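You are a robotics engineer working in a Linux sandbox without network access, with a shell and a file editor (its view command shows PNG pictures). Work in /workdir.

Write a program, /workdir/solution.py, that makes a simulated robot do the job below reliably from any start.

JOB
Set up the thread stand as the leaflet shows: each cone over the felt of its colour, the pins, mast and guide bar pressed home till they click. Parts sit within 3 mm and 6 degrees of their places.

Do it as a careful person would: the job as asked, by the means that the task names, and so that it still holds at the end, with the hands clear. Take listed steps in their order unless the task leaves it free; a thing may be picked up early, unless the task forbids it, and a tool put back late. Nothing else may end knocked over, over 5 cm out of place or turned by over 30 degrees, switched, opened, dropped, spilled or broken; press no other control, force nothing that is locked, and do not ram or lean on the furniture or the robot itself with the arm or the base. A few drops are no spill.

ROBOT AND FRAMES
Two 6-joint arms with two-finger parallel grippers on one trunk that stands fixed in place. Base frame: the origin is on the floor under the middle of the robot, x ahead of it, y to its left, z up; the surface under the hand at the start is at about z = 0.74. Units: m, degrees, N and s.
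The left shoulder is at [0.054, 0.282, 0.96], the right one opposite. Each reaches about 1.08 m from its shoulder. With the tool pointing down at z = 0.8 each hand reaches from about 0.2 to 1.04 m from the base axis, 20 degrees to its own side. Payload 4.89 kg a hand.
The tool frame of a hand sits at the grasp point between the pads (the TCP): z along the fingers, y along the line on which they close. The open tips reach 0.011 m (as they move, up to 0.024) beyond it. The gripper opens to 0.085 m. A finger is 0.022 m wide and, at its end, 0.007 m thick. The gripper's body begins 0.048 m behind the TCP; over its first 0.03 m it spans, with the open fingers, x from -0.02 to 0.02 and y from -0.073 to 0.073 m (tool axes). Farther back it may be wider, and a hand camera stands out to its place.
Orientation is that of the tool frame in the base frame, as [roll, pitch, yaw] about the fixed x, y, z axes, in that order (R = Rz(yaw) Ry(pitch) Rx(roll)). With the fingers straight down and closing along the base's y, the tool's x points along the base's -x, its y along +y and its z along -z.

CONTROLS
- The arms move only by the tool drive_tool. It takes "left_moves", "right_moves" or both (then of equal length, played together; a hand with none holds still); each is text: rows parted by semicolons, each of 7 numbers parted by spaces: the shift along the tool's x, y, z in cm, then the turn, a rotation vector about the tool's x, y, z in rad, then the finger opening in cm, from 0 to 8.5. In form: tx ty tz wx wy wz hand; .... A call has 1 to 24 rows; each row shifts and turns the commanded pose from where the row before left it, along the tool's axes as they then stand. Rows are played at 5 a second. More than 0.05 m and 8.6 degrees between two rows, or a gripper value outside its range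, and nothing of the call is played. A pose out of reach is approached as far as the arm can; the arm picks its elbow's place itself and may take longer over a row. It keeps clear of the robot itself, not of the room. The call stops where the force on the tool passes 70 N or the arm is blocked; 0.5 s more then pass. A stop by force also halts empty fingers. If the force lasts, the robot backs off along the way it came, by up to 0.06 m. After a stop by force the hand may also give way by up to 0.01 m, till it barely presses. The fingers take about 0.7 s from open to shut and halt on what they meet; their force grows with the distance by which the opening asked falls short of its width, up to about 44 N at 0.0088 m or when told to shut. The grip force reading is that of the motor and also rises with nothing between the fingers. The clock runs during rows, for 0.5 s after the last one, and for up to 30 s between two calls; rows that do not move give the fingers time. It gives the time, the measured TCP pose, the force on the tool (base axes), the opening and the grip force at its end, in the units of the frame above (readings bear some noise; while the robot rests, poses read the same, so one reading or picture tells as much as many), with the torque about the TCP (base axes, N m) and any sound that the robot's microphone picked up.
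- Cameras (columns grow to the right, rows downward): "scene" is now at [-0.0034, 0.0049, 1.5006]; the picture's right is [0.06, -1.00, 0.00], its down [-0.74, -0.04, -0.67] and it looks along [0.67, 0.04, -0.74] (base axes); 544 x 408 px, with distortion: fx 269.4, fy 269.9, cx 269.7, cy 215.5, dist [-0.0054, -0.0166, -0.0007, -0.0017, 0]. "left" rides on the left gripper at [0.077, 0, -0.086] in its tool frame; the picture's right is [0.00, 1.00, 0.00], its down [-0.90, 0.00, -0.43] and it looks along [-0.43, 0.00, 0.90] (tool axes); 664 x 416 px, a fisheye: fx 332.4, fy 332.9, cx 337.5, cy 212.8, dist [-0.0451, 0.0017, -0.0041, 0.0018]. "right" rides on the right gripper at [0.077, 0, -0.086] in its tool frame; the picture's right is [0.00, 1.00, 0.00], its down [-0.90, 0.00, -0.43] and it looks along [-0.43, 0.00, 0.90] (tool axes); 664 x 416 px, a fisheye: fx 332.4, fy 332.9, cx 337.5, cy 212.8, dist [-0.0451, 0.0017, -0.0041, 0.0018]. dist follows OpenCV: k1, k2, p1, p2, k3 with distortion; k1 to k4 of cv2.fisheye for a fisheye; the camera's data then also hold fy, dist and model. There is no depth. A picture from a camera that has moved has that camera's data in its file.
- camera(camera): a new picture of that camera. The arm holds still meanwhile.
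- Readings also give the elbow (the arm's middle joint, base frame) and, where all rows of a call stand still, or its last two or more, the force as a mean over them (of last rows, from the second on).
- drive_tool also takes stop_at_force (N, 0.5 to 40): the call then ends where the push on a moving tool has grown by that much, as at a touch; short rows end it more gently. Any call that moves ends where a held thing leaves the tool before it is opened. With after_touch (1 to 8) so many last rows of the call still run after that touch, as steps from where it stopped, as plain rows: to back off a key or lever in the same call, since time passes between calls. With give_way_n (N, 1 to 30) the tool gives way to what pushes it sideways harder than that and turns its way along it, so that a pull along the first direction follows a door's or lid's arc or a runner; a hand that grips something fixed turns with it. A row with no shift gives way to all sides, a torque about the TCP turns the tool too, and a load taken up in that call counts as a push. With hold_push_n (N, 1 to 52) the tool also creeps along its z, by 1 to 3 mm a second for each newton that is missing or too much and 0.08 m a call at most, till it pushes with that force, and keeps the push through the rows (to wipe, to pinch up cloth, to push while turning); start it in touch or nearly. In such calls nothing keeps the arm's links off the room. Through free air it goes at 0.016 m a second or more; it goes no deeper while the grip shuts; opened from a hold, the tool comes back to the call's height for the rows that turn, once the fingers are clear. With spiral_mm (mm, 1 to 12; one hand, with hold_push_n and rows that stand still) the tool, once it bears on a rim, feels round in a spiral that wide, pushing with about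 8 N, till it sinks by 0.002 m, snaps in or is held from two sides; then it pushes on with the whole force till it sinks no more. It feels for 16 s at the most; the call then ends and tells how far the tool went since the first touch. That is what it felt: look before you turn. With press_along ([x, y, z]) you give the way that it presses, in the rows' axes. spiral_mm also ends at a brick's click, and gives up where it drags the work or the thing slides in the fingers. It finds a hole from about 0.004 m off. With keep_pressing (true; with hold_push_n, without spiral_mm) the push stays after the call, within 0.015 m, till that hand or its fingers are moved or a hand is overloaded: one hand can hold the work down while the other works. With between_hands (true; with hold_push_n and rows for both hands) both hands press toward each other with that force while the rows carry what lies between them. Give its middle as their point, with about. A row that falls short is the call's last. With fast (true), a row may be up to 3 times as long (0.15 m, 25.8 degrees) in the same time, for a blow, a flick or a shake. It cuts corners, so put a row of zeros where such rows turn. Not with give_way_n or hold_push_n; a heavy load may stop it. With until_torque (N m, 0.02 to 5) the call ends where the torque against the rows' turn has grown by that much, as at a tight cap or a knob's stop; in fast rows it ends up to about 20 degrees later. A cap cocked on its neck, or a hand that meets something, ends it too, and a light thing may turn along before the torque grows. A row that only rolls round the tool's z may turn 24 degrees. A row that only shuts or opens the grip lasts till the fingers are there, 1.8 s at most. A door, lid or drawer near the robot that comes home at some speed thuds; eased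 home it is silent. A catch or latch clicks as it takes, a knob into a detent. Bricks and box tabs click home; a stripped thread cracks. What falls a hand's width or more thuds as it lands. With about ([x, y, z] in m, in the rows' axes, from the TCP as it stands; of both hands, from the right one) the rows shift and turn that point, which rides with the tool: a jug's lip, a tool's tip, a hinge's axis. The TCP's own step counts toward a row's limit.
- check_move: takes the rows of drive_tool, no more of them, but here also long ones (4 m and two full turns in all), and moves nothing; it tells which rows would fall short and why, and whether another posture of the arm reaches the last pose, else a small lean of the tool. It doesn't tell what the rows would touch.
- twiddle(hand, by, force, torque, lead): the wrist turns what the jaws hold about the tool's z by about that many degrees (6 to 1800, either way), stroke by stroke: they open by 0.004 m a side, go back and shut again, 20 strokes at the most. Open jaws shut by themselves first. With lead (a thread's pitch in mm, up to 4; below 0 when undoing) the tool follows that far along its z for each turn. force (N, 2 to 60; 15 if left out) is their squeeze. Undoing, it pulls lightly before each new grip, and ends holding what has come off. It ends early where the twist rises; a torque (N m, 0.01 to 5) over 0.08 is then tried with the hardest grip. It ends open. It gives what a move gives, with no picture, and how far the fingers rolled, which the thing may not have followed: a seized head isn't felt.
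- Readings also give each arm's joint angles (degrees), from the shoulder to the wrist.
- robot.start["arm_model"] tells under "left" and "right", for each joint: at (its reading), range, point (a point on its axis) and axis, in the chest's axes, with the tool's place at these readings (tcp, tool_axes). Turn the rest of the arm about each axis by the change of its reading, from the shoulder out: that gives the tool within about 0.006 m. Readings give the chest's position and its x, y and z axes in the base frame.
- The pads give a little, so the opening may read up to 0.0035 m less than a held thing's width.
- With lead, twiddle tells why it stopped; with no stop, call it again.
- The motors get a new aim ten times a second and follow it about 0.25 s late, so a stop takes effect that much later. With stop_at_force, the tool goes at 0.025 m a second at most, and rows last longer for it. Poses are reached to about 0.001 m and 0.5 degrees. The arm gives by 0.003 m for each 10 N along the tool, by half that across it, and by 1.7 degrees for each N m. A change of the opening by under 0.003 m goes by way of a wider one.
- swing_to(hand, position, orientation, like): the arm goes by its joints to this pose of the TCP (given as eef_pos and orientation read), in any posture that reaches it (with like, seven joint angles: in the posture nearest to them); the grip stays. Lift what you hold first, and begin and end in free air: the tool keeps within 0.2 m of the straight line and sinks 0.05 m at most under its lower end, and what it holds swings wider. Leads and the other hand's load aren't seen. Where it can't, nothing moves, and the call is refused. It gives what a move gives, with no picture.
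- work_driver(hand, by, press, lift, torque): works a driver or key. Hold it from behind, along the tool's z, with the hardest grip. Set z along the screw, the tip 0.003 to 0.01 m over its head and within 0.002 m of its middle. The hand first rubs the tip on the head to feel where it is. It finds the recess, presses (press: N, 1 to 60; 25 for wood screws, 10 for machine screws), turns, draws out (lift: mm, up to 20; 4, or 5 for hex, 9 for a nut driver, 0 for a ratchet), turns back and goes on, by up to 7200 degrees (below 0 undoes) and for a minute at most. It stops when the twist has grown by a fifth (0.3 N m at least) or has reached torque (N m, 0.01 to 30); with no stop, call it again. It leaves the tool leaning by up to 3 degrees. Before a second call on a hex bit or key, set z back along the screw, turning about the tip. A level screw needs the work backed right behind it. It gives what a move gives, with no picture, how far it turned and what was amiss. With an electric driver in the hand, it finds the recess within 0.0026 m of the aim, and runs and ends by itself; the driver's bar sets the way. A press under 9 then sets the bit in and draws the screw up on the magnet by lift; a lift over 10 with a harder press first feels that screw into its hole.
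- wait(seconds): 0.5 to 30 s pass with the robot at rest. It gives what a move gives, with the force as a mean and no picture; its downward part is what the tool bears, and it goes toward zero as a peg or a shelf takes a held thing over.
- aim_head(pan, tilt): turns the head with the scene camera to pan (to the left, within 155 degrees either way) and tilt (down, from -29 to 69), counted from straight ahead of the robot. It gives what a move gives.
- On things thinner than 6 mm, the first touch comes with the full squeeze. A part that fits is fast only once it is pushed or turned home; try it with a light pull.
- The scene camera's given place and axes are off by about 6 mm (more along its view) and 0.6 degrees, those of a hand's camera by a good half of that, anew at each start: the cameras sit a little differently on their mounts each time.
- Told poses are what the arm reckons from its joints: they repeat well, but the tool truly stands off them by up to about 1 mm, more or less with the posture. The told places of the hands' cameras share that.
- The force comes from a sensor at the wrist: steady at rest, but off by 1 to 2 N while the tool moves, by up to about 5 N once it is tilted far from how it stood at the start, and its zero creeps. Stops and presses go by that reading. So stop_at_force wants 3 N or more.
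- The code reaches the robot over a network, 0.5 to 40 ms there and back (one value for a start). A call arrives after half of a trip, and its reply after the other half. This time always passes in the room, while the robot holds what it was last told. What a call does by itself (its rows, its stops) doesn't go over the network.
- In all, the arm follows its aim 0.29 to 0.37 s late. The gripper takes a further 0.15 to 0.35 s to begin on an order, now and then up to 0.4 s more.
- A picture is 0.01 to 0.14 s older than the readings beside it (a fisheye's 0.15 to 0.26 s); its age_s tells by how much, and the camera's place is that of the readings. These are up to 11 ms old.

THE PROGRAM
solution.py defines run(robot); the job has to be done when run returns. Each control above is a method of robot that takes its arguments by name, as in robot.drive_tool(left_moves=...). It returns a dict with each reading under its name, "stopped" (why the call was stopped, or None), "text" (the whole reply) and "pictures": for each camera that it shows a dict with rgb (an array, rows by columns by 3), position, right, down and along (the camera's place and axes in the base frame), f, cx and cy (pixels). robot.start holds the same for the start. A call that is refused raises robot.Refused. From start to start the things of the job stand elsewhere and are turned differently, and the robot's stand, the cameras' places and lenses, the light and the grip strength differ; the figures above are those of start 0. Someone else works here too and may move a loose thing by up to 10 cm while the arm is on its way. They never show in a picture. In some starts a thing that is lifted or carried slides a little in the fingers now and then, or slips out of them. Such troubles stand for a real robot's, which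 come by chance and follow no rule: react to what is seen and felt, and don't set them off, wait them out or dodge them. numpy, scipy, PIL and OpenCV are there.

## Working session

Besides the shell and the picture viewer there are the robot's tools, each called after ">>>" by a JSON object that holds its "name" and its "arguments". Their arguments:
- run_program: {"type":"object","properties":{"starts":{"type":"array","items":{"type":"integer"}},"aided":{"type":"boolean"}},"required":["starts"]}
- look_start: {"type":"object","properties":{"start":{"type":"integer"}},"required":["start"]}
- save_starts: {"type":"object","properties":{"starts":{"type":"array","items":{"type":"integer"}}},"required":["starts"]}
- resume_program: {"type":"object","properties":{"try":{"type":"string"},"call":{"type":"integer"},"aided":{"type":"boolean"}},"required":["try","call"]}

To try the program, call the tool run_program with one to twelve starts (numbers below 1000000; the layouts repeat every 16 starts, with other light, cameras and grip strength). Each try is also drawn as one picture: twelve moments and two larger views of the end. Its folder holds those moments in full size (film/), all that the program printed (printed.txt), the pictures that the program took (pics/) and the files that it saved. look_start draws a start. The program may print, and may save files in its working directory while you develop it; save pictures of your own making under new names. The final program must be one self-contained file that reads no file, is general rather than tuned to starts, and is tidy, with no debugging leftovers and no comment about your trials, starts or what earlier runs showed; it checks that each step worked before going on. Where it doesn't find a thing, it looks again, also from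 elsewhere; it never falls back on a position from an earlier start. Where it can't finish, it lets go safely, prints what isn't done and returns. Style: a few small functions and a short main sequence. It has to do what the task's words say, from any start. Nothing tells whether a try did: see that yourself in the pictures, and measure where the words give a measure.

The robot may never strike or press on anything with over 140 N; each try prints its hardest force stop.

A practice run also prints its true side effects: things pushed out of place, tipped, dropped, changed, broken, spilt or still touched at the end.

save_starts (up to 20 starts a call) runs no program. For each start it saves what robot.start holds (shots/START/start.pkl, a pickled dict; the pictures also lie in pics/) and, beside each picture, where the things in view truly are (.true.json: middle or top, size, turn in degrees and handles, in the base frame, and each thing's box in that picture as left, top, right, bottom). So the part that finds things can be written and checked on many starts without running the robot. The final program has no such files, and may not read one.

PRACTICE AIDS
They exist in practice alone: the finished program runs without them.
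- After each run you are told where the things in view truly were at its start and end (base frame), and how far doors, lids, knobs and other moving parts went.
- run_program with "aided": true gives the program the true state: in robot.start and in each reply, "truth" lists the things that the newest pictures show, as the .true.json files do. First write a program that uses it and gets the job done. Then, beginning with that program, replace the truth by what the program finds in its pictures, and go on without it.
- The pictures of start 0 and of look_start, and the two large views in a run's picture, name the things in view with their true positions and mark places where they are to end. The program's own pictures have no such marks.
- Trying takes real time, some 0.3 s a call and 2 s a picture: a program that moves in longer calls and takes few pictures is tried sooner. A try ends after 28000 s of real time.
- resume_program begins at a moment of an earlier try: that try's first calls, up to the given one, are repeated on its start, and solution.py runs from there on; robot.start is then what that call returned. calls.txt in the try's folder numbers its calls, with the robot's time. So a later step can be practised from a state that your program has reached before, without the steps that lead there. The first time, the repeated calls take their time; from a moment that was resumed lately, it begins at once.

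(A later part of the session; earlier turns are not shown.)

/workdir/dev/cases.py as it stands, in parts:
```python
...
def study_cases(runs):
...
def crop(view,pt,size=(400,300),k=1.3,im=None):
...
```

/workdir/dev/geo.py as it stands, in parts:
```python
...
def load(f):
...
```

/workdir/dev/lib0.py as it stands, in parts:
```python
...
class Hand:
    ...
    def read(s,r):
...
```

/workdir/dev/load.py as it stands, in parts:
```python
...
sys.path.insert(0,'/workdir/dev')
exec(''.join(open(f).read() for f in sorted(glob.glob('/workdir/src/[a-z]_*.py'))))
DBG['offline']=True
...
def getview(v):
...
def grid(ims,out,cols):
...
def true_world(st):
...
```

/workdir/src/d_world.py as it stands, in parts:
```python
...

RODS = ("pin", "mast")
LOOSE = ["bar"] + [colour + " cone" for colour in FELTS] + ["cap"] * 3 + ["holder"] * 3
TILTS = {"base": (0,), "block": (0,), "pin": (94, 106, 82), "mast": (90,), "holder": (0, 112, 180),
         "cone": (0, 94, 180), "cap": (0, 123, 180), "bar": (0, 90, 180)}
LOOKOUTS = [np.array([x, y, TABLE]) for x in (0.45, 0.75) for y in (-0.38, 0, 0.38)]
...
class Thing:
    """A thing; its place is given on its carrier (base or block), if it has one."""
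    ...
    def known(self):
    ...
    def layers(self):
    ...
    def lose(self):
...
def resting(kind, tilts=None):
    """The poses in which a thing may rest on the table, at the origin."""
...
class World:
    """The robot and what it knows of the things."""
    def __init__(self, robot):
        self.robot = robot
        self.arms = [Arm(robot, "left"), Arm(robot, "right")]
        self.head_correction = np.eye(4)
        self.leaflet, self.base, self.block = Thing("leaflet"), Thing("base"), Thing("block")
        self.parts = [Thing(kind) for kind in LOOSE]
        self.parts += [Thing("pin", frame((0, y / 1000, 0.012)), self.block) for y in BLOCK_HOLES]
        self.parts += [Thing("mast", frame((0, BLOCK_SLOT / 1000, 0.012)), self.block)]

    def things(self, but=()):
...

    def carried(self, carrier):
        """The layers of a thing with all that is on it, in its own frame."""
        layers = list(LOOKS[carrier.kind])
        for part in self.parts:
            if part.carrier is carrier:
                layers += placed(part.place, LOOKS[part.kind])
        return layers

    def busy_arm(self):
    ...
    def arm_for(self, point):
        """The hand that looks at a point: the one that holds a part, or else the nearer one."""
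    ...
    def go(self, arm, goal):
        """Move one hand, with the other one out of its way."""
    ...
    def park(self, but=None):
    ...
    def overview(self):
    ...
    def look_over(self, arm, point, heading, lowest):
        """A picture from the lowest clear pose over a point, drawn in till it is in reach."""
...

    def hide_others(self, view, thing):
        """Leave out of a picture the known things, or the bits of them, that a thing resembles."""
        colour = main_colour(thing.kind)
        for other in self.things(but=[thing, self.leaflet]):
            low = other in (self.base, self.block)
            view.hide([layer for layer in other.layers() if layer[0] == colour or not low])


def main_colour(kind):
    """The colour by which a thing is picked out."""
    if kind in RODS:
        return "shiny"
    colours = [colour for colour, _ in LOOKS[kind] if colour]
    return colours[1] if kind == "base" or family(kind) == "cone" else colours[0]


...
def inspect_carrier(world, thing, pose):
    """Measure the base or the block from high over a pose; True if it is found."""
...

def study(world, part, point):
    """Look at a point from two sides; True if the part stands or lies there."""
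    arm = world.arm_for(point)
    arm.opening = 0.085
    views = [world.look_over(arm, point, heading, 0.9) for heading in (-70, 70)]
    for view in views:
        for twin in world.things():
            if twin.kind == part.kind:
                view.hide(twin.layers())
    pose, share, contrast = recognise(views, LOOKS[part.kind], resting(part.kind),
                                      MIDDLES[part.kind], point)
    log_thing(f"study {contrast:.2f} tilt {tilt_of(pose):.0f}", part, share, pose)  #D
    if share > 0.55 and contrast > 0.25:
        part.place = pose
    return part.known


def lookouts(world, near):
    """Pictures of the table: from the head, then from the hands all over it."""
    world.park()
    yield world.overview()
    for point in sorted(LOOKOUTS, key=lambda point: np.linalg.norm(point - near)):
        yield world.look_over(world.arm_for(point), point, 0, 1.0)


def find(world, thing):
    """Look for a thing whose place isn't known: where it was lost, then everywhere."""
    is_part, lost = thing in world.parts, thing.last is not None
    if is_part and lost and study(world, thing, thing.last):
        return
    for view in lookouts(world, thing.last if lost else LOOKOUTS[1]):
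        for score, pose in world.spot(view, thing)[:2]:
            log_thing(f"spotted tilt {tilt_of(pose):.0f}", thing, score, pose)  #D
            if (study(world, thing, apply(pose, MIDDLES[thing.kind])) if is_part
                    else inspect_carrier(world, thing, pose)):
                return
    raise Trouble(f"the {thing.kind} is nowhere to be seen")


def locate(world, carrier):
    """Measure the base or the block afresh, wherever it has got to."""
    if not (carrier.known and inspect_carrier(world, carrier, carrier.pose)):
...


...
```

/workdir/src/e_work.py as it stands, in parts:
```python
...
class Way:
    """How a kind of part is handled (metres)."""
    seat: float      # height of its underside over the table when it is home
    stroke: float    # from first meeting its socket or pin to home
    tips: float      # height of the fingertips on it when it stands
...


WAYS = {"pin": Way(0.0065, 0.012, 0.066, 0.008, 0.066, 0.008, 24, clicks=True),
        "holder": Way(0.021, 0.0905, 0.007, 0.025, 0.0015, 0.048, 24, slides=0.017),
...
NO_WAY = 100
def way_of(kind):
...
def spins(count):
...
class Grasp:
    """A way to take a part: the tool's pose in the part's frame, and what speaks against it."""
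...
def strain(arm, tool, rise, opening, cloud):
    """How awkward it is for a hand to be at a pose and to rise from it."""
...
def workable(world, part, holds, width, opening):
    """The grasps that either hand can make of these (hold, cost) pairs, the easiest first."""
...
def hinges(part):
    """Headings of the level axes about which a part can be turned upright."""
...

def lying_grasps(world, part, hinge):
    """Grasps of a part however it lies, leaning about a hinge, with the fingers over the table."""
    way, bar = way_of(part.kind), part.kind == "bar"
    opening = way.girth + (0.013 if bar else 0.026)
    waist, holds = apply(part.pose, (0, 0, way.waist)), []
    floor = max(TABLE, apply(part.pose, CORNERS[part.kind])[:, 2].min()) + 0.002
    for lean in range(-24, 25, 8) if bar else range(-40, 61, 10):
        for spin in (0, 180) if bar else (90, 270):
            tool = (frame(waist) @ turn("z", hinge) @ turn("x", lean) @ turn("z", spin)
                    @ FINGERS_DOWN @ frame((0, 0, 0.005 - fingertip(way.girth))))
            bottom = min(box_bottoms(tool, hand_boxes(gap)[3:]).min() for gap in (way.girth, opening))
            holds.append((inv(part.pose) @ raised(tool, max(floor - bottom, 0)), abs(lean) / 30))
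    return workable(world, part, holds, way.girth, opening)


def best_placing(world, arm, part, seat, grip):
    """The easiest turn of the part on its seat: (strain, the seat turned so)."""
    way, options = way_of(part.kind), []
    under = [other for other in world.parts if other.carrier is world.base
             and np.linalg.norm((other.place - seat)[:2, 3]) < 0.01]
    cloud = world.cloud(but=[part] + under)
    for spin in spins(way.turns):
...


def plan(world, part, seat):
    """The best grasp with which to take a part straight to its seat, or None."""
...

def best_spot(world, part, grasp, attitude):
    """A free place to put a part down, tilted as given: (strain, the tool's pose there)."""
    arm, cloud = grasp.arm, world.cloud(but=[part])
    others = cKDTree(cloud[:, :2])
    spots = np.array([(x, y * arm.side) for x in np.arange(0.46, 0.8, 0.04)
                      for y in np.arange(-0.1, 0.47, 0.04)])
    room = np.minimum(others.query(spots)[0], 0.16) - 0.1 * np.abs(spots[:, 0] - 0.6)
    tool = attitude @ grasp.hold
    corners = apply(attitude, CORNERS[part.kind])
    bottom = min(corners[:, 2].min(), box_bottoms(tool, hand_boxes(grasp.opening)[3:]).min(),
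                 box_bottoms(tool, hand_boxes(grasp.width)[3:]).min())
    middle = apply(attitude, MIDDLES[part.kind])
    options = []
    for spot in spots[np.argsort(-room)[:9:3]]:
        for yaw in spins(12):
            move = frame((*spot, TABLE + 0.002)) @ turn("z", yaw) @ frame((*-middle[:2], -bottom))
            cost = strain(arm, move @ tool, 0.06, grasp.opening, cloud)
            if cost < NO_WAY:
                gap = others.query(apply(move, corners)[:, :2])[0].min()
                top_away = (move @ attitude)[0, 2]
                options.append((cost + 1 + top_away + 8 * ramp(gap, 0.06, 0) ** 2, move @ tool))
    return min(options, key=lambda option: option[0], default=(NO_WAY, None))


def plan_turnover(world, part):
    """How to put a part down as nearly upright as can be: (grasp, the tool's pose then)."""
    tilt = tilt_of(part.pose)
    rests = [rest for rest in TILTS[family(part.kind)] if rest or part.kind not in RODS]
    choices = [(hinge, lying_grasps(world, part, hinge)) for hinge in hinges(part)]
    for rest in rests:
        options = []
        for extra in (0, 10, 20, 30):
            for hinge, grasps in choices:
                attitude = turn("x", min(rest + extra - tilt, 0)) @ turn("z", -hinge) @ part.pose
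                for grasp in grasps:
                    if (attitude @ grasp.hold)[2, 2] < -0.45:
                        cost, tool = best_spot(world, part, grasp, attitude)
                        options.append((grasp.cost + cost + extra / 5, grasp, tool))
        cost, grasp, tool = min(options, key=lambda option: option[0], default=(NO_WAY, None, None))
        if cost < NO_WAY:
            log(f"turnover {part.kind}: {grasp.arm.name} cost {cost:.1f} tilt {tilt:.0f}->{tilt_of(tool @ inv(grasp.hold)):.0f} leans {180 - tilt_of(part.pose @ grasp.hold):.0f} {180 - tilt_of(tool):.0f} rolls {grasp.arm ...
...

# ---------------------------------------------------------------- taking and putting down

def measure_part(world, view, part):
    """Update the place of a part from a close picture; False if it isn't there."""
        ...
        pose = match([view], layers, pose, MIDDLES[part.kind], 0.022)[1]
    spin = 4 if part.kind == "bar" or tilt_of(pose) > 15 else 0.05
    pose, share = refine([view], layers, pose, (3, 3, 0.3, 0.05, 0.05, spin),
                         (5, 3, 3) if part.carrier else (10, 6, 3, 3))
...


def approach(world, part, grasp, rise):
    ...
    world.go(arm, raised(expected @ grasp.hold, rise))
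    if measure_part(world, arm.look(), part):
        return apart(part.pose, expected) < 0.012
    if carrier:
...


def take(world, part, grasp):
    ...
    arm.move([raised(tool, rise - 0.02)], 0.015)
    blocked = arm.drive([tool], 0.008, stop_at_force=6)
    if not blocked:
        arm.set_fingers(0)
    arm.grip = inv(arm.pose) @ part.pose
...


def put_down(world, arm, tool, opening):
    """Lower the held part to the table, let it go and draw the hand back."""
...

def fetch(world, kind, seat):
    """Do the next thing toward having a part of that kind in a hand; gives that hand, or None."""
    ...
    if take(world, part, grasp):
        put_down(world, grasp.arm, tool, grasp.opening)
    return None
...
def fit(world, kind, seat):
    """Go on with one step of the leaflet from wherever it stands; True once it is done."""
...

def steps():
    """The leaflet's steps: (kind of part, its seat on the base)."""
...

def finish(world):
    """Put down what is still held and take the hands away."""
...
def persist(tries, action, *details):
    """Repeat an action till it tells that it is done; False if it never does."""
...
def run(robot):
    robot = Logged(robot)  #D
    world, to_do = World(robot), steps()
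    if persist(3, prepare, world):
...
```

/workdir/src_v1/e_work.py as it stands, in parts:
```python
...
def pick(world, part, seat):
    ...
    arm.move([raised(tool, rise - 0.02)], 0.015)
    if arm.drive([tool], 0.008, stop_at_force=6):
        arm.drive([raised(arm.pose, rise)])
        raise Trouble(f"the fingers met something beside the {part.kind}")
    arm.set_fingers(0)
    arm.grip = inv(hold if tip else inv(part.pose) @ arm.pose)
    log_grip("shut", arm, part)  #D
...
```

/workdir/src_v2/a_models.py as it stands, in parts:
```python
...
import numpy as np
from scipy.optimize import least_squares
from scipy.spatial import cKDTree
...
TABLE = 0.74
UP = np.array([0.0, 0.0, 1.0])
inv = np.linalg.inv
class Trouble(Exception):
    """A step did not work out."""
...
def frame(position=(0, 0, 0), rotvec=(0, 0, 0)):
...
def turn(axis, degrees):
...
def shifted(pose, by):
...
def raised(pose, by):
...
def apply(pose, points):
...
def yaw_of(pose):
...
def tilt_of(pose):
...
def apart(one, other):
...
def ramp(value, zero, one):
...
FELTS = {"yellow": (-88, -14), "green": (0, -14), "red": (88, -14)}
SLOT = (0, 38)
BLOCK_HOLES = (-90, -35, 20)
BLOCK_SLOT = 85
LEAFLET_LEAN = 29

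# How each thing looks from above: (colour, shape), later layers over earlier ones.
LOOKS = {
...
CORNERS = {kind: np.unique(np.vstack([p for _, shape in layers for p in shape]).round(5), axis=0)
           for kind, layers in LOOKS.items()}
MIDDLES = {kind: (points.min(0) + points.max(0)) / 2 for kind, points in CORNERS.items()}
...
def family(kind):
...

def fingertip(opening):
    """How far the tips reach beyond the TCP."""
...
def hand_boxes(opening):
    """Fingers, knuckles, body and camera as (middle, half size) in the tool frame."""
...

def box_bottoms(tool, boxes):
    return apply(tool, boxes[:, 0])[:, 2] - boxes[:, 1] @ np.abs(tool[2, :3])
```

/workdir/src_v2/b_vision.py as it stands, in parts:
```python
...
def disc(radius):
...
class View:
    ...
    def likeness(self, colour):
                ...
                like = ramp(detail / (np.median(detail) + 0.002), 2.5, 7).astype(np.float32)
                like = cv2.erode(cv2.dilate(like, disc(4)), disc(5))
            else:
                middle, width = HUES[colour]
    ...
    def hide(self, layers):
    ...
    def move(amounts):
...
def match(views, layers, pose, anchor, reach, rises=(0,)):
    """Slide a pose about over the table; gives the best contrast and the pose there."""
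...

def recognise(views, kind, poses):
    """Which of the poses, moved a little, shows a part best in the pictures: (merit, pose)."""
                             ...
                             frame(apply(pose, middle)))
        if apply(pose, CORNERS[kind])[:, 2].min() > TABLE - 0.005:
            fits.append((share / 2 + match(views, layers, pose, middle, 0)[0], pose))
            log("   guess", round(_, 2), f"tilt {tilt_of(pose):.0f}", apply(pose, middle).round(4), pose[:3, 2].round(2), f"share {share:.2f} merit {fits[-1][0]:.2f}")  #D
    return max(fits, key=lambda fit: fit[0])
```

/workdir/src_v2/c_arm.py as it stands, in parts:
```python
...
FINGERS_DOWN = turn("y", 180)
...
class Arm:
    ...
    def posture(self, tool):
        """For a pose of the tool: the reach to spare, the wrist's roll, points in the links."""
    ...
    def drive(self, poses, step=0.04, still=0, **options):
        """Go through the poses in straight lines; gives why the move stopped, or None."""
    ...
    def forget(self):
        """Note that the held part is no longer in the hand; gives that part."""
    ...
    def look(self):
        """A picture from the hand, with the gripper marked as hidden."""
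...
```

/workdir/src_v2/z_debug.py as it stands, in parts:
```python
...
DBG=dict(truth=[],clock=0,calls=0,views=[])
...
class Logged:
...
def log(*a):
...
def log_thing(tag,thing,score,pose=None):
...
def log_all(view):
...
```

```bash
cd /workdir && python3 - <<'EOF'
def sub(p,a,b):
    s=open(p).read(); assert s.count(a)==1,(p,a,s.count(a)); open(p,'w').write(s.replace(a,b))
def between(p,a,b,new):
    s=open(p).read(); i=s.index(a); j=s.index(b,i); open(p,'w').write(s[:i]+new+s[j:])
A,B,C,D,E=['src/'+n for n in('a_models.py','b_vision.py','c_arm.py','d_world.py','e_work.py')]
sub(A,'from scipy.optimize','from scipy.ndimage import binary_fill_holes\nfrom scipy.optimize')
sub(B,'''                like = cv2.erode(cv2.dilate(like, disc(4)), disc(5))
''','''                like = cv2.dilate(like, disc(4))
                faces = binary_fill_holes(like > 0.5) * cv2.morphologyEx(like, cv2.MORPH_CLOSE, disc(9))
                like = cv2.erode(np.maximum(like, faces), disc(5))
''')
sub(B,'''        if apply(pose, CORNERS[kind])[:, 2].min() > TABLE - 0.005:
            fits.append((share / 2 + match(views, layers, pose, middle, 0)[0], pose))
            log("   guess", round(_, 2), f"tilt {tilt_of(pose):.0f}", apply(pose, middle).round(4), pose[:3, 2].round(2), f"share {share:.2f} merit {fits[-1][0]:.2f}")  #D
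''','''        sunk = ramp(TABLE - apply(pose, CORNERS[kind])[:, 2].min(), 0.002, 0.012)
        fits.append((share / 2 + match(views, layers, pose, middle, 0)[0] - sunk, pose))
        log_guess(_, pose, middle, share, fits[-1][0])  #D
''')
between(D,'    def hide_others','def main_colour','''    def hide_others(self, view, thing, but=()):
        """Leave out of a picture the known parts, and what else has the colour of a thing."""
        colour = main_colour(thing.kind)
        for other in self.things(but=[thing, self.leaflet, *but]):
            view.hide([layer for layer in other.layers()
                       if layer[0] == colour or other in self.parts])


''')
between(D,'def study(','def locate(','''def study(world, part, point):
    """Look at a point from three sides; gives how well the part shows there, and its pose."""
    arm = world.arm_for(point)
    arm.opening = 0.085
    views = [world.look_over(arm, point, heading, 0.89) for heading in (-110, 0, 110)]
    poses = [shifted(pose, (point - apply(pose, MIDDLES[part.kind])) * (1 - UP))
             for pose in resting(part.kind)]
    poses += [carrier.pose @ place for carrier, places in ((world.base, SEATS), (world.block, RACK))
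              for kind, place in places if kind == part.kind and carrier.known
              and np.linalg.norm((carrier.pose @ place)[:2, 3] - point[:2]) < 0.03]
    under = [other for other in world.things() if other.carrier and other.kind != part.kind
             and np.linalg.norm(other.pose[:2, 3] - point[:2]) < 0.02]
    for view in views:
        world.hide_others(view, part, but=under)
    log_study(world, part, point, poses, under)  #D
    merit, pose = recognise(views, part.kind, poses)
    log_thing(f"study tilt {tilt_of(pose):.0f}", part, merit, pose)  #D
    return merit, frame(pose[:3, 3]) @ turn("z", yaw_of(pose)) if tilt_of(pose) < 5 else pose


def clues(world, thing):
    """Where a thing may be, picture by picture: over where it was lost, then all over the table."""
    def spotted(view):
        return [pose for _, pose in world.spot(view, thing)[:2]]

    near = LOOKOUTS[1] if thing.last is None else thing.last
    for point in [near, None] + sorted(LOOKOUTS, key=lambda point: np.linalg.norm(point - near)):
        if point is None:
            world.park()
            yield spotted(world.overview())
        else:
            yield spotted(world.look_over(world.arm_for(point), point, 0, 1.0))


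def find_part(world, part):
    """Study where a part was lost and where pictures hint at it; the longer, the less is asked."""
    studied = [] if part.last is None else [part.last]
    finds = [(0, None)] + [study(world, part, point) for point in studied]
    rounds = clues(world, part)
    for needed in (0.95, 0.8, 0.65, 0.6, 0.55, 0.5, 0.5, 0.5, 0.5):
        merit, pose = max(finds, key=lambda find: find[0])
        if merit > needed:
            part.place = pose
            return
        for pose in next(rounds, []):
            point = apply(pose, MIDDLES[part.kind])
            log_thing(f"spotted tilt {tilt_of(pose):.0f}", part, 0, pose)  #D
            if finds[-1][0] < 0.95 and all(np.linalg.norm((point - seen)[:2]) > 0.02 for seen in studied):
                studied.append(point)
                finds.append(study(world, part, point))


def find(world, thing):
    """Look for a thing whose place isn't known."""
    if thing in world.parts:
        find_part(world, thing)
    else:
        any(inspect_carrier(world, thing, pose) for poses in clues(world, thing) for pose in poses)
    if not thing.known:
        raise Trouble(f"the {thing.kind} is nowhere to be seen")


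''')
sub(D,'''        self.parts += [Thing("pin", frame((0, y / 1000, 0.012)), self.block) for y in BLOCK_HOLES]
        self.parts += [Thing("mast", frame((0, BLOCK_SLOT / 1000, 0.012)), self.block)]
''','''        self.parts += [Thing(kind, place, self.block) for kind, place in RACK]
''')
sub(A,'''def fingertip(''','''# The leaflet's steps, and what stands in the block: (kind of part, its place there).
SEATS = [(kind.format(colour), frame(np.array([*felt, height]) / 1000))
         for kind, height in (("pin", 6.5), ("holder", 21), ("{} cone", 24), ("cap", 92))
         for colour, felt in FELTS.items()]
SEATS += [(kind, frame(np.array([*SLOT, height]) / 1000)) for kind, height in (("mast", 6.5), ("bar", 156))]
RACK = [(kind, frame((0, y / 1000, 0.012))) for kind, y in zip(["pin"] * 3 + ["mast"], BLOCK_HOLES + (BLOCK_SLOT,))]


def fingertip(''')
sub(E,'''    seat: float      # height of its underside over the table when it is home
''','')
between(E,'WAYS = {','NO_WAY','''WAYS = {"pin": Way(0.012, 0.066, 0.008, 0.066, 0.008, 24, clicks=True),
        "holder": Way(0.0905, 0.007, 0.025, 0.0015, 0.048, 24, slides=0.017),
        "cone": Way(0.0875, 0.032, 0.045, 0.045, 0.044, 24),
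        "cap": Way(0.0195, 0.0045, 0.017, 0.0015, 0.032, 24),
        "mast": Way(0.012, 0.105, 0.012, 0.105, 0.012, 2, clicks=True),
        "bar": Way(0.0115, 0.003, 0.018, 0.008, 0.017, 2, clicks=True)}
''')
between(E,'def steps(','def finish','')
sub(E,'World(robot), steps()','World(robot), list(SEATS)')
between(E,'def lying_grasps','def best_placing','''def lying_grasps(world, part, hinge):
    """Grasps of a part however it lies, leaning about a hinge, with the fingers over the table."""
    way, holds = way_of(part.kind), []
    depth, opening, leans, spin = 0.005, way.girth + 0.026, range(-40, 61, 10), 90
    if part.kind == "bar":
        depth, opening, leans, spin = 0.001, way.girth + 0.013, (0,), 0
        if tilt_of(part.pose) < 15:
            depth, leans = 0.005, (-6, 0, 6)
    waist = apply(part.pose, (0, 0, way.waist))
    floor = max(TABLE, apply(part.pose, CORNERS[part.kind])[:, 2].min()) + 0.003
    for lean in leans:
        for heading in (spin, spin + 180):
            tool = (frame(waist) @ turn("z", hinge) @ turn("x", lean) @ turn("z", heading)
                    @ FINGERS_DOWN @ frame((0, 0, depth - fingertip(way.girth))))
            bottom = min(box_bottoms(tool, hand_boxes(gap)[3:]).min() for gap in (way.girth, opening))
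            cost = abs(lean - 50 * (part.kind in RODS)) / 30
            holds.append((inv(part.pose) @ raised(tool, max(floor - bottom, 0)), cost))
    return workable(world, part, holds, way.girth, opening)


''')
between(E,'def best_spot','# ---------------------------------------------------------------- taking','''def best_spot(world, part, grasp, attitude):
    """The tool's pose that puts a part down on a free place, tilted as given, or None."""
    arm, cloud = grasp.arm, world.cloud(but=[part])
    others = cKDTree(cloud[:, :2])
    spots = np.array([(x, y * arm.side) for x in np.arange(0.46, 0.8, 0.04)
                      for y in np.arange(-0.1, 0.47, 0.04)])
    room = (np.minimum(others.query(spots)[0], 0.13)
            - 0.15 * np.linalg.norm(spots - (0.6, 0.2 * arm.side), axis=1))
    corners, middle = apply(attitude, CORNERS[part.kind]), apply(attitude, MIDDLES[part.kind])
    fingers = box_bottoms(attitude @ grasp.hold, hand_boxes(grasp.width)[3:])
    centred = shifted(attitude, (*-middle[:2], -min(corners[:, 2].min(), fingers.min())))
    options = []
    for spot in spots[np.argsort(-room)[:12:3]]:
        for yaw in spins(12):
            pose = frame((*spot, TABLE + 0.001)) @ turn("z", yaw) @ centred
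            cost = strain(arm, pose @ grasp.hold, 0.06, min(grasp.width + 0.02, grasp.opening), cloud)
            if cost < NO_WAY:
                gap = others.query(apply(pose, CORNERS[part.kind])[:, :2])[0].min()
                options.append((cost + pose[0, 2] + 8 * ramp(gap, 0.06, 0) ** 2, pose @ grasp.hold))
    return min(options, key=lambda option: option[0], default=(NO_WAY, None))[1]


def plan_turnover(world, part):
    """How to put a part down as nearly upright as can be: (grasp, the tool's pose then)."""
    tilt = tilt_of(part.pose)
    grasps = [(hinge, grasp) for hinge in hinges(part) for grasp in lying_grasps(world, part, hinge)]
    for rest in (90,) if part.kind in RODS else TILTS[family(part.kind)]:
        options = [(grasp.cost + short / 5, grasp,
                    turn("x", min(rest + short - tilt, 0)) @ turn("z", -hinge) @ part.pose)
                   for short in ((38,) if part.kind == "bar" else (0, 10, 20, 30))
                   for hinge, grasp in grasps]
        options = [option for option in options if (option[2] @ option[1].hold)[2, 2] < -0.5]
        for cost, grasp, attitude in sorted(options, key=lambda option: option[0])[:20]:
            tool = best_spot(world, part, grasp, attitude)
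            if tool is not None:
                log(f"turnover {part.kind}: {grasp.arm.name} cost {cost:.1f} tilt {tilt:.0f}->{tilt_of(tool @ inv(grasp.hold)):.0f} leans {180 - tilt_of(part.pose @ grasp.hold):.0f} {180 - tilt_of(tool):.0f} rolls {grasp.arm.posture(part.pose @ grasp.hold)[1]:.0f} {grasp.arm.posture(tool)[1]:.0f}", tool[:3, 3])  #D
                return grasp, tool
    part.lose()
    raise Trouble(f"no hand can get at the {part.kind}")


''')
sub(E,'''    spin = 4 if part.kind == "bar" or tilt_of(pose) > 15 else 0.05
''','''    spin = 4 if part.kind == "bar" else 0.05
''')
sub(E,'''    if measure_part(world, arm.look(), part):
''','''    if tilt_of(expected) > 15 or measure_part(world, arm.look(), part):
''')
sub(E,'''    blocked = arm.drive([tool], 0.008, stop_at_force=6)
    if not blocked:
''','''    if arm.drive([tool], 0.008, stop_at_force=6):
        arm.move([raised(arm.pose, 0.002)])
    blocked = apart(arm.pose, tool) > 0.006
    if not blocked:
''')
between(E,'def put_down','def fetch','''def put_down(world, arm, tool):
    """Lower the held part to the table, let it go and draw the hand back.

    A bar is set down on one edge; the upper finger, kept close, rolls it over on its way back.
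    """
    world.go(arm, raised(tool, 0.03))
    arm.drive([raised(tool, -0.004)], 0.006, stop_at_force=4)
    arm.opening = min(arm.gap + (0.005 if arm.forget().kind == "bar" else 0.02), 0.085)
    arm.drive([raised(arm.pose, 0.002)], still=4)
    back = shifted(arm.pose, -0.06 * arm.pose[:3, 2] * (1 - UP))
    arm.move([back, raised(back, 0.08)], 0.01)


def let_go(world, arm):
    """Put the held part down on a free place."""
    grasp = Grasp(arm, inv(arm.grip), arm.gap, 0.085)
    for tilt in (90, 55, 25, 0) if arm.part.kind in RODS else (0, tilt_of(arm.pose @ arm.grip)):
        tool = best_spot(world, arm.part, grasp, turn("x", tilt))
        if tool is not None:
            return put_down(world, arm, tool)
    raise Trouble(f"there is no room for the {arm.part.kind}")


''')
sub(E,'put_down(world, grasp.arm, tool, grasp.opening)','put_down(world, grasp.arm, tool)')
EOF
cat >> src/z_debug.py <<'EOF'
def log_guess(c,pose,middle,share,merit):
    log("   guess", round(c, 2), f"tilt {tilt_of(pose):.0f}", apply(pose, middle).round(4), pose[:3, 2].round(2), f"share {share:.2f} merit {merit:.2f}")
def log_study(world,part,point,poses,under):
    if DBG.get('offline'): return
    DBG.setdefault('studies',[]).append(dict(n=DBG['calls'],kind=part.kind,point=point,index=world.parts.index(part),state=snapshot(world)))
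    pickle.dump(DBG['studies'],open('studies.pkl','wb'))
def snapshot(world):
    return [(t.place,t.carrier.kind if t.carrier else None,t.home) for t in [world.leaflet,world.base,world.block]+world.parts]
def steps(): return SEATS
EOF
grep -n "leans\|def let_go" -A0 src/e_work.py | cut -c1-100; python3 dev/t.py 2>&1 | tail -50
```

```text
88:    depth, opening, leans, spin = 0.005, way.girth + 0.026, range(-40, 61, 10), 90
--
90:        depth, opening, leans, spin = 0.001, way.girth + 0.013, (0,), 0
--
92:            depth, leans = 0.005, (-6, 0, 6)
--
95:    for lean in leans:
--
175:                log(f"turnover {part.kind}: {grasp.arm.name} cost {cost:.1f} tilt {tilt:.0f}->{t
--
251:def let_go(world, arm):
start8 60 bar tilt 180/180 err [-1.  1. -1.] merit 1.28 rival 0.98 14s
start8 74 bar tilt 180/180 err [-1.  1.  0.] merit 1.24 rival 1.01 15s
start8 130 bar tilt 91/90 err [0. 0. 0.] merit 1.14 rival 1.09 14s
start9 169 bar tilt 90/90 err [-0.  2.  0.] merit 1.21 rival 1.13 14s
start9 187 bar tilt 90/90 err [0. 3. 1.] merit 1.23 rival 1.15 13s
start10 157 bar tilt 0/0 err [-0. -0.  0.] merit 1.37 rival 1.28 12s
start10 171 bar tilt 0/0 err [-1. -0.  1.] merit 1.35 rival 1.26 13s
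start11 165 bar tilt 2/0 err [ 0. -0.  1.] merit 1.17 rival 0.93 14s
start12 380 bar tilt 0/0 err [-0. -0.  1.] merit 1.25 rival 1.06 13s
start13 230 bar tilt 0/0 err [-0.  1.  1.] merit 1.38 rival 1.23 14s
start2 46 cap tilt 0/0 err [-0.  1. -1.] merit 1.44 rival 0.64 1s
start8 520 cap tilt 120/120 err [-0.  1. -1.] merit 1.34 rival 0.94 1s
start9 52 cap tilt 1/0 err [-0.  1.  0.] merit 1.44 rival 0.66 1s
start10 311 cap tilt 121/120 err [-1. -0.  0.] merit 1.43 rival 0.98 1s
start10 331 cap tilt 1/0 err [-0. -0. -0.] merit 1.44 rival 0.95 1s
start11 46 cap tilt 0/0 err [ 0. -0.  0.] merit 1.44 rival 0.99 1s
start12 243 cap tilt 177/0 err [ -1.  -1. -11.] merit 1.36 rival 1.05 1s
start12 261 cap tilt 119/56 err [-1.  1. -5.] merit 1.07 rival 0.93 1s
start13 266 cap tilt 1/0 err [0. 0. 0.] merit 1.44 rival 0.72 1s
start9 92 green cone tilt 94/94 err [-1.  2. -0.] merit 1.35 rival 0.33 2s
start9 110 green cone tilt 0/0 err [-1.  2.  0.] merit 1.52 rival 0.32 1s
start13 248 green cone tilt 0/0 err [-0.  1. -0.] merit 1.53 rival 0.34 1s
start6 124 holder tilt 2/0 err [ 1. -1.  0.] merit 1.13 rival 0.29 1s
start8 170 holder tilt 3/0 err [ 1.  1. -0.] merit 1.04 rival 0.21 1s
start8 240 holder tilt 112/112 err [-0.  1.  1.] merit 0.60 rival 0.51 1s
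start10 59 holder tilt 0/0 err [-1.  0. -0.] merit 1.12 rival 0.29 1s
start11 191 holder tilt 115/112 err [17. -3.  0.] merit 0.59 rival 0.54 1s
start12 147 holder tilt 112/112 err [-1. -1.  0.] merit 0.90 rival 0.64 1s
start12 165 holder tilt 2/0 err [-1. -0. -0.] merit 1.15 rival 0.30 1s
start13 284 holder tilt 1/0 err [-1.  1. -0.] merit 1.06 rival 0.25 1s
start9 281 mast tilt 93/91 err [1. 2. 4.] merit 0.93 rival 0.87 9s
start11 834 mast tilt 90/91 err [3. 1. 3.] merit 0.91 rival 0.89 8s
start13 51 mast tilt 91/91 err [1. 0. 0.] merit 0.95 rival 0.73 9s
start2 62 pin tilt 107/107 err [0. 4. 1.] merit 0.68 rival 0.20 4s
start8 609 pin tilt 95/98 err [-21. -47. -41.] merit 0.56 rival 0.46 3s
start12 51 pin tilt 96/95 err [-0.  1. -1.] merit 0.87 rival 0.12 4s
start8 361 red cone tilt 94/94 err [-1.  1. -0.] merit 1.34 rival 0.33 2s
start12 335 red cone tilt 95/94 err [-0. -1.  0.] merit 1.41 rival 0.32 1s
start12 353 red cone tilt 0/0 err [ 0. -0.  1.] merit 1.52 rival 0.46 1s
start10 130 yellow cone tilt 0/0 err [-1. -0.  0.] merit 1.51 rival 0.44 1s
start11 109 yellow cone tilt 94/94 err [ 1. -2.  0.] merit 1.31 rival 0.59 1s
start11 127 yellow cone tilt 0/0 err [ 1. -1.  1.] merit 1.51 rival 0.43 1s
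```

```bash
cd /workdir && cat > dev/t2.py <<'EOF'
exec(open('/workdir/dev/load.py').read()); exec(open('/workdir/dev/cases.py').read())
C=study_cases([f'008_start{s}' for s in (8,12)]); ims=[]
for c in C:
    if (c['run'][-2:],c['n']) in (('12',243),('12',261),('t8',240)):
        print(c['run'],c['n'],c['kind'],c['o'])
        for v in c['pair']:
            w=getview(v); ims.append(crop(w,c['o']['centre'],(380,280),2.5))
grid(ims,'/workdir/o.png',4)
EOF
python3 dev/t2.py
```

```text
008_start8 240 holder {'name': 'black cone holder', 'centre': [0.617, 0.451, 0.755], 'size': [0.048, 0.048, 0.034], 'yaw': -148.0, 'tilt': 112, 'foot_top_z': [0.72, 0.791]}
008_start12 243 cap {'name': 'blue spool cap', 'centre': [0.581, 0.335, 0.781], 'size': [0.032, 0.032, 0.014], 'yaw': 81.0, 'tilt': 0, 'foot_top_z': [0.774, 0.788]}
008_start12 261 cap {'name': 'blue spool cap', 'centre': [0.59, 0.335, 0.756], 'size': [0.032, 0.032, 0.014], 'yaw': 68.0, 'tilt': 56, 'foot_top_z': [0.735, 0.777]}
```

View /workdir/o.png

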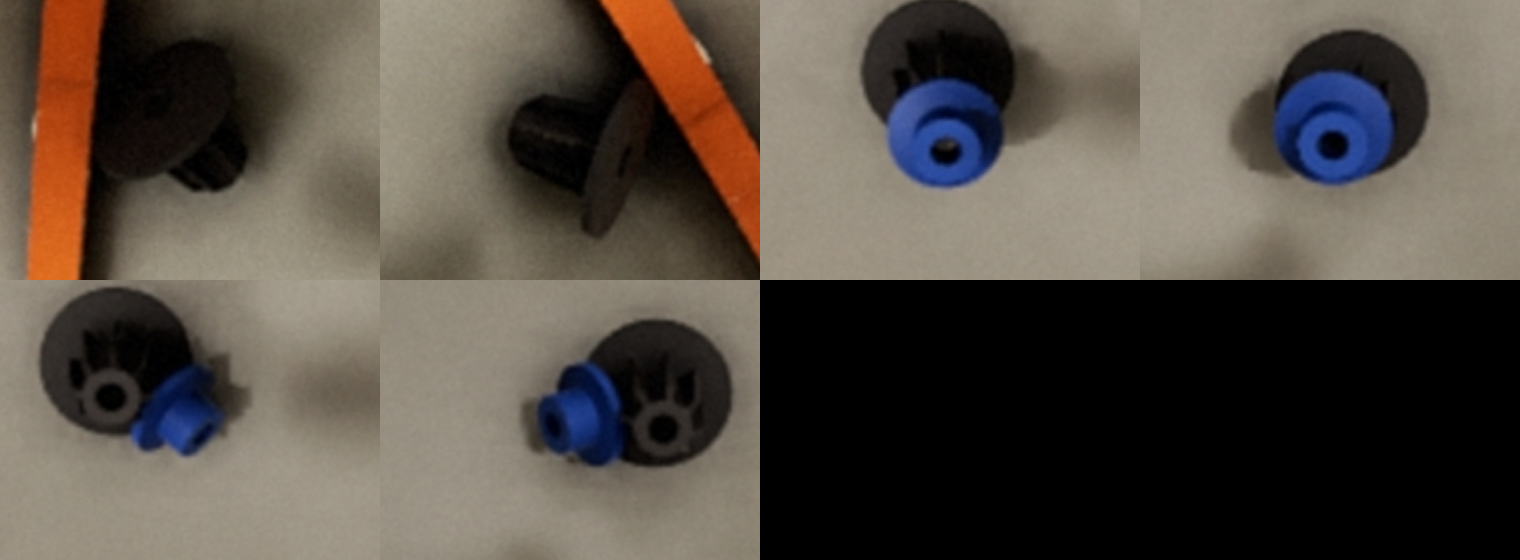

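```bash
cd /workdir && cat > dev/ed.py <<'EOF'
def sub(p,a,b):
    s=open(p).read(); assert s.count(a)==1,(p,a,s.count(a)); open(p,'w').write(s.replace(a,b))
def between(p,a,b,new):
    s=open(p).read(); i=s.index(a); j=s.index(b,i) if b else len(s); open(p,'w').write(s[:i]+new+s[j:])
A,B,C,D,E=['/workdir/src/'+n for n in('a_models.py','b_vision.py','c_arm.py','d_world.py','e_work.py')]
EOF
python3 - <<'EOF'
exec(open('/workdir/dev/ed.py').read())
sub(B,'def recognise(views, kind, poses):','def recognise(views, kind, poses, headroom):')
sub(B,'''        sunk = ramp(TABLE - apply(pose, CORNERS[kind])[:, 2].min(), 0.002, 0.012)
        fits.append((share / 2 + match(views, layers, pose, middle, 0)[0] - sunk, pose))
''','''        gap = headroom(apply(pose, CORNERS[kind]))
        unlikely = ramp(gap, -0.002, -0.012) + 0.15 * ramp(gap, 0.003, 0.01)
        if kind in RODS and tilt_of(pose) < 15:
            unlikely = 0
        fits.append((share / 2 + match(views, layers, pose, middle, 0)[0] - unlikely, pose))
''')
sub(D,'RODS = ("pin", "mast")\n','')
sub(A,'LEAFLET_LEAN = 29\n','LEAFLET_LEAN = 29\nRODS = ("pin", "mast")\n')
sub(D,'recognise(views, part.kind, poses)','recognise(views, part.kind, poses, world.headroom)')
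sub(D,'''    def carried(self''','''    def headroom(self, points):
        """How far the points stay over the table, the base and the block."""
        heights = points[:, 2] - TABLE
        for carrier in (self.base, self.block):
            if carrier.known:
                size = CORNERS[carrier.kind].max(0)
                over = np.abs(apply(inv(carrier.pose), points)[:, :2]) < size[:2] - 0.002
                heights = heights - size[2] * over.all(1)
        return heights.min()

    def carried(self''')
sub(A,'''def box_bottoms(''','''def box_corners(boxes):
    signs = np.array([(a, b, c) for a in (-1, 1) for b in (-1, 1) for c in (-1, 1)])
    return boxes[:, None, 0] + boxes[:, None, 1] * signs


def box_bottoms(''')
sub(E,'''    floor = max(TABLE, apply(part.pose, CORNERS[part.kind])[:, 2].min()) + 0.003
''','''    fingers = np.vstack([*box_corners(hand_boxes(way.girth)[3:]), *box_corners(hand_boxes(opening)[3:])])
''')
sub(E,'''            bottom = min(box_bottoms(tool, hand_boxes(gap)[3:]).min() for gap in (way.girth, opening))
            cost = abs(lean - 50 * (part.kind in RODS)) / 30
            holds.append((inv(part.pose) @ raised(tool, max(floor - bottom, 0)), cost))
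''','''            rise = max(0.003 - world.headroom(apply(tool, fingers)), 0)
            cost = abs(lean - 40 * (part.kind in RODS)) / 30 + 5 * ramp(rise, 0.008, 0.014)
            if rise < 0.014:
                holds.append((inv(part.pose) @ raised(tool, rise), cost))
''')
sub(E,'''    if arm.drive([tool], 0.008, stop_at_force=6):
        arm.move([raised(arm.pose, 0.002)])
''','''    deeper = 0.0025 if part.kind in RODS and tilt_of(part.pose) > 15 else 0
    if arm.drive([raised(tool, -deeper)], 0.008, stop_at_force=6):
        log("   touched", ((arm.pose - tool)[:3, 3] * 1000).round(1), arm.force, f"lean {180 - tilt_of(tool):.0f}")  #D
        arm.move([raised(arm.pose, 0.001)])
''')
EOF
cat > src/z_exp.py <<'EOF'
EXPERIMENT=dict(drops=4,kinds=None)
_ga=Logged.__getattr__
def _getattr(s,n):
    f=_ga(s,n)
    def g(**k):
        w=DBG.get('world'); arm=w and w.busy_arm()
        if n=='drive_tool' and DBG.get('due') and arm and len(k)==1 and list(k.values())[0].count(';')>=6:
            key=list(k)[0]; rows=k[key].split(';'); DBG['due']=False
            i=int(DBG['rng'].integers(1,len(rows))); rows=(rows+['0 0 0 0 0 0 0']*3)[:i+3][:24]
            rows=rows[:i]+[r.rsplit(' ',1)[0]+f' {arm.gap*100+1.5:.2f}' for r in rows[i:]]
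            f(**{key:';'.join(rows)}); rep=dict(f(**{key:'0 0 0 0 0 0 0'})); rep['stopped']='test drop'
            log('DROP',arm.part.kind,'row',i,'of',k[key].count(';')+1); return rep
        return f(**k)
    return g
Logged.__getattr__=_getattr
def drop_test(world):
    rng=DBG['rng']; DBG['world']=world
    w=np.array([1.]*12+[2.5,2.5])
    if EXPERIMENT['kinds']: w=np.array([float(family(k) in EXPERIMENT['kinds']) for k,_ in SEATS])
    due=set(rng.choice(14,EXPERIMENT['drops'],replace=False,p=w/w.sum())); bad=[]
    for i,(kind,seat) in enumerate(SEATS):
        if any(np.linalg.norm((seat-b)[:2,3])<0.01 for b in bad): continue
        DBG['due']=i in due; t=DBG['clock']; ok=False; lost=0
        if i in due: log('=====',kind,i)
        for n in range(10):
            try: ok=fit(world,kind,seat)
            except Trouble as trouble:
                log('TROUBLE',trouble); lost+='nowhere' in str(trouble)
            if ok or lost or DBG['clock']-t>450: break
        if i in due or n or not ok:
            log('RESULT',kind,i,'dropped' if i in due else 'plain',ok,n+1,f"{DBG['clock']-t:.0f}s"); print(kind,'ok' if ok else 'FAILED')
        if not ok:
            bad.append(seat); persist(2,finish,world)
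            for p in world.parts:
                if p.kind==kind and not p.known: p.home=True
    persist(2,finish,world); log_all(world.overview())
_run=run
def run(robot):
    if EXPERIMENT['drops']:
        DBG['rng']=np.random.default_rng(int(robot.start['pictures']['scene']['rgb'].sum())+EXPERIMENT.get('seed',0)); DBG['experiment']=drop_test
    _run(robot)
EOF
cat > dev/tt.py <<'EOF'
exec(open('/workdir/dev/load.py').read())
w=true_world(2); part=w.parts[0]; t=time.time()
print(plan_turnover(w,part)[1][:3,3],time.time()-t)
w=true_world(0); rng=np.random.default_rng(0)
for kind,tilts in (('pin',(94,)),('mast',(90,)),('holder',(112,180)),('red cone',(94,180)),('cap',(123,180)),('bar',(90,180))):
    seat=next(s for k,s in SEATS if k==kind)
    part=next(p for p in w.parts if p.kind==kind); old=(part.place,part.carrier)
    for tilt in tilts:
        for k in range(2):
            R=resting(kind,(tilt,)); part.carrier=None; part.place=shifted(R[rng.integers(len(R))],(0.55,-0.22,0)); t=time.time()
            try: plan(w,part,seat) or plan_turnover(w,part)
            except Trouble as e: print(kind,tilt,e)
            print(f'      {time.time()-t:.1f}s')
    part.place,part.carrier=old
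EOF
python3 dev/tt.py | paste - - | cut -c1-170; python3 dev/build.py
```

```text
turnover bar: left cost 8.5 tilt 0->0 leans 6 6 rolls -82 -6 [0.539  0.4617 0.7696]	[0.539  0.4617 0.7696] 0.2713968753814697
plan pin: left cost 1.0 lean 54 roll 84	      0.4s
plan pin: left cost 3.5 lean 74 roll 2	      1.0s
plan mast: right cost 2.2 lean 50 roll -50	      0.2s
plan mast: right cost 0.2 lean 50 roll 1	      0.1s
turnover holder: right cost 4.0 tilt 112->10 leans 60 42 rolls -1 3 [ 0.5667 -0.26    0.7639]	      0.6s
turnover holder: right cost 4.5 tilt 112->10 leans 60 42 rolls 56 3 [ 0.5667 -0.26    0.7639]	      0.6s
turnover holder: left cost 0.4 tilt 180->112 leans 10 58 rolls -14 -16 [0.4739 0.4041 0.7722]	      1.3s
turnover holder: left cost 0.4 tilt 180->112 leans 10 58 rolls -14 -16 [0.4739 0.4041 0.7722]	      1.3s
turnover red cone: right cost 1.7 tilt 94->0 leans 40 54 rolls 49 3 [ 0.5666 -0.26    0.7957]	      0.3s
turnover red cone: right cost 1.9 tilt 94->0 leans 40 54 rolls 68 3 [ 0.5666 -0.26    0.7957]	      0.3s
turnover red cone: right cost 1.2 tilt 180->94 leans 30 56 rolls -26 1 [ 0.5828 -0.26    0.7732]	      1.2s
turnover red cone: right cost 1.2 tilt 180->94 leans 30 56 rolls -26 1 [ 0.5828 -0.26    0.7732]	      1.3s
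turnover cap: right cost 6.1 tilt 123->20 leans 60 43 rolls 14 -2 [ 0.605  -0.3     0.7654]	      0.6s
turnover cap: right cost 7.4 tilt 123->30 leans 40 53 rolls -3 -1 [ 0.6372 -0.3     0.7637]	      0.3s
turnover cap: left cost 0.1 tilt 180->123 leans 0 57 rolls -13 -17 [0.4699 0.3971 0.7651]	      1.5s
turnover cap: left cost 0.1 tilt 180->123 leans 0 57 rolls -13 -17 [0.4699 0.3971 0.7651]	      1.3s
turnover bar: right cost 7.9 tilt 90->38 leans 0 52 rolls -42 -75 [ 0.596  -0.2692  0.7688]	      0.2s
turnover bar: left cost 7.7 tilt 90->38 leans 0 52 rolls -9 96 [0.4785 0.38   0.7688]	      0.3s
turnover bar: right cost 7.7 tilt 180->128 leans 0 52 rolls 8 -87 [ 0.5986 -0.22    0.7688]	      0.2s
turnover bar: right cost 7.8 tilt 180->128 leans 0 52 rolls -27 -87 [ 0.5986 -0.22    0.7688]	      0.2s
1502 lines
```

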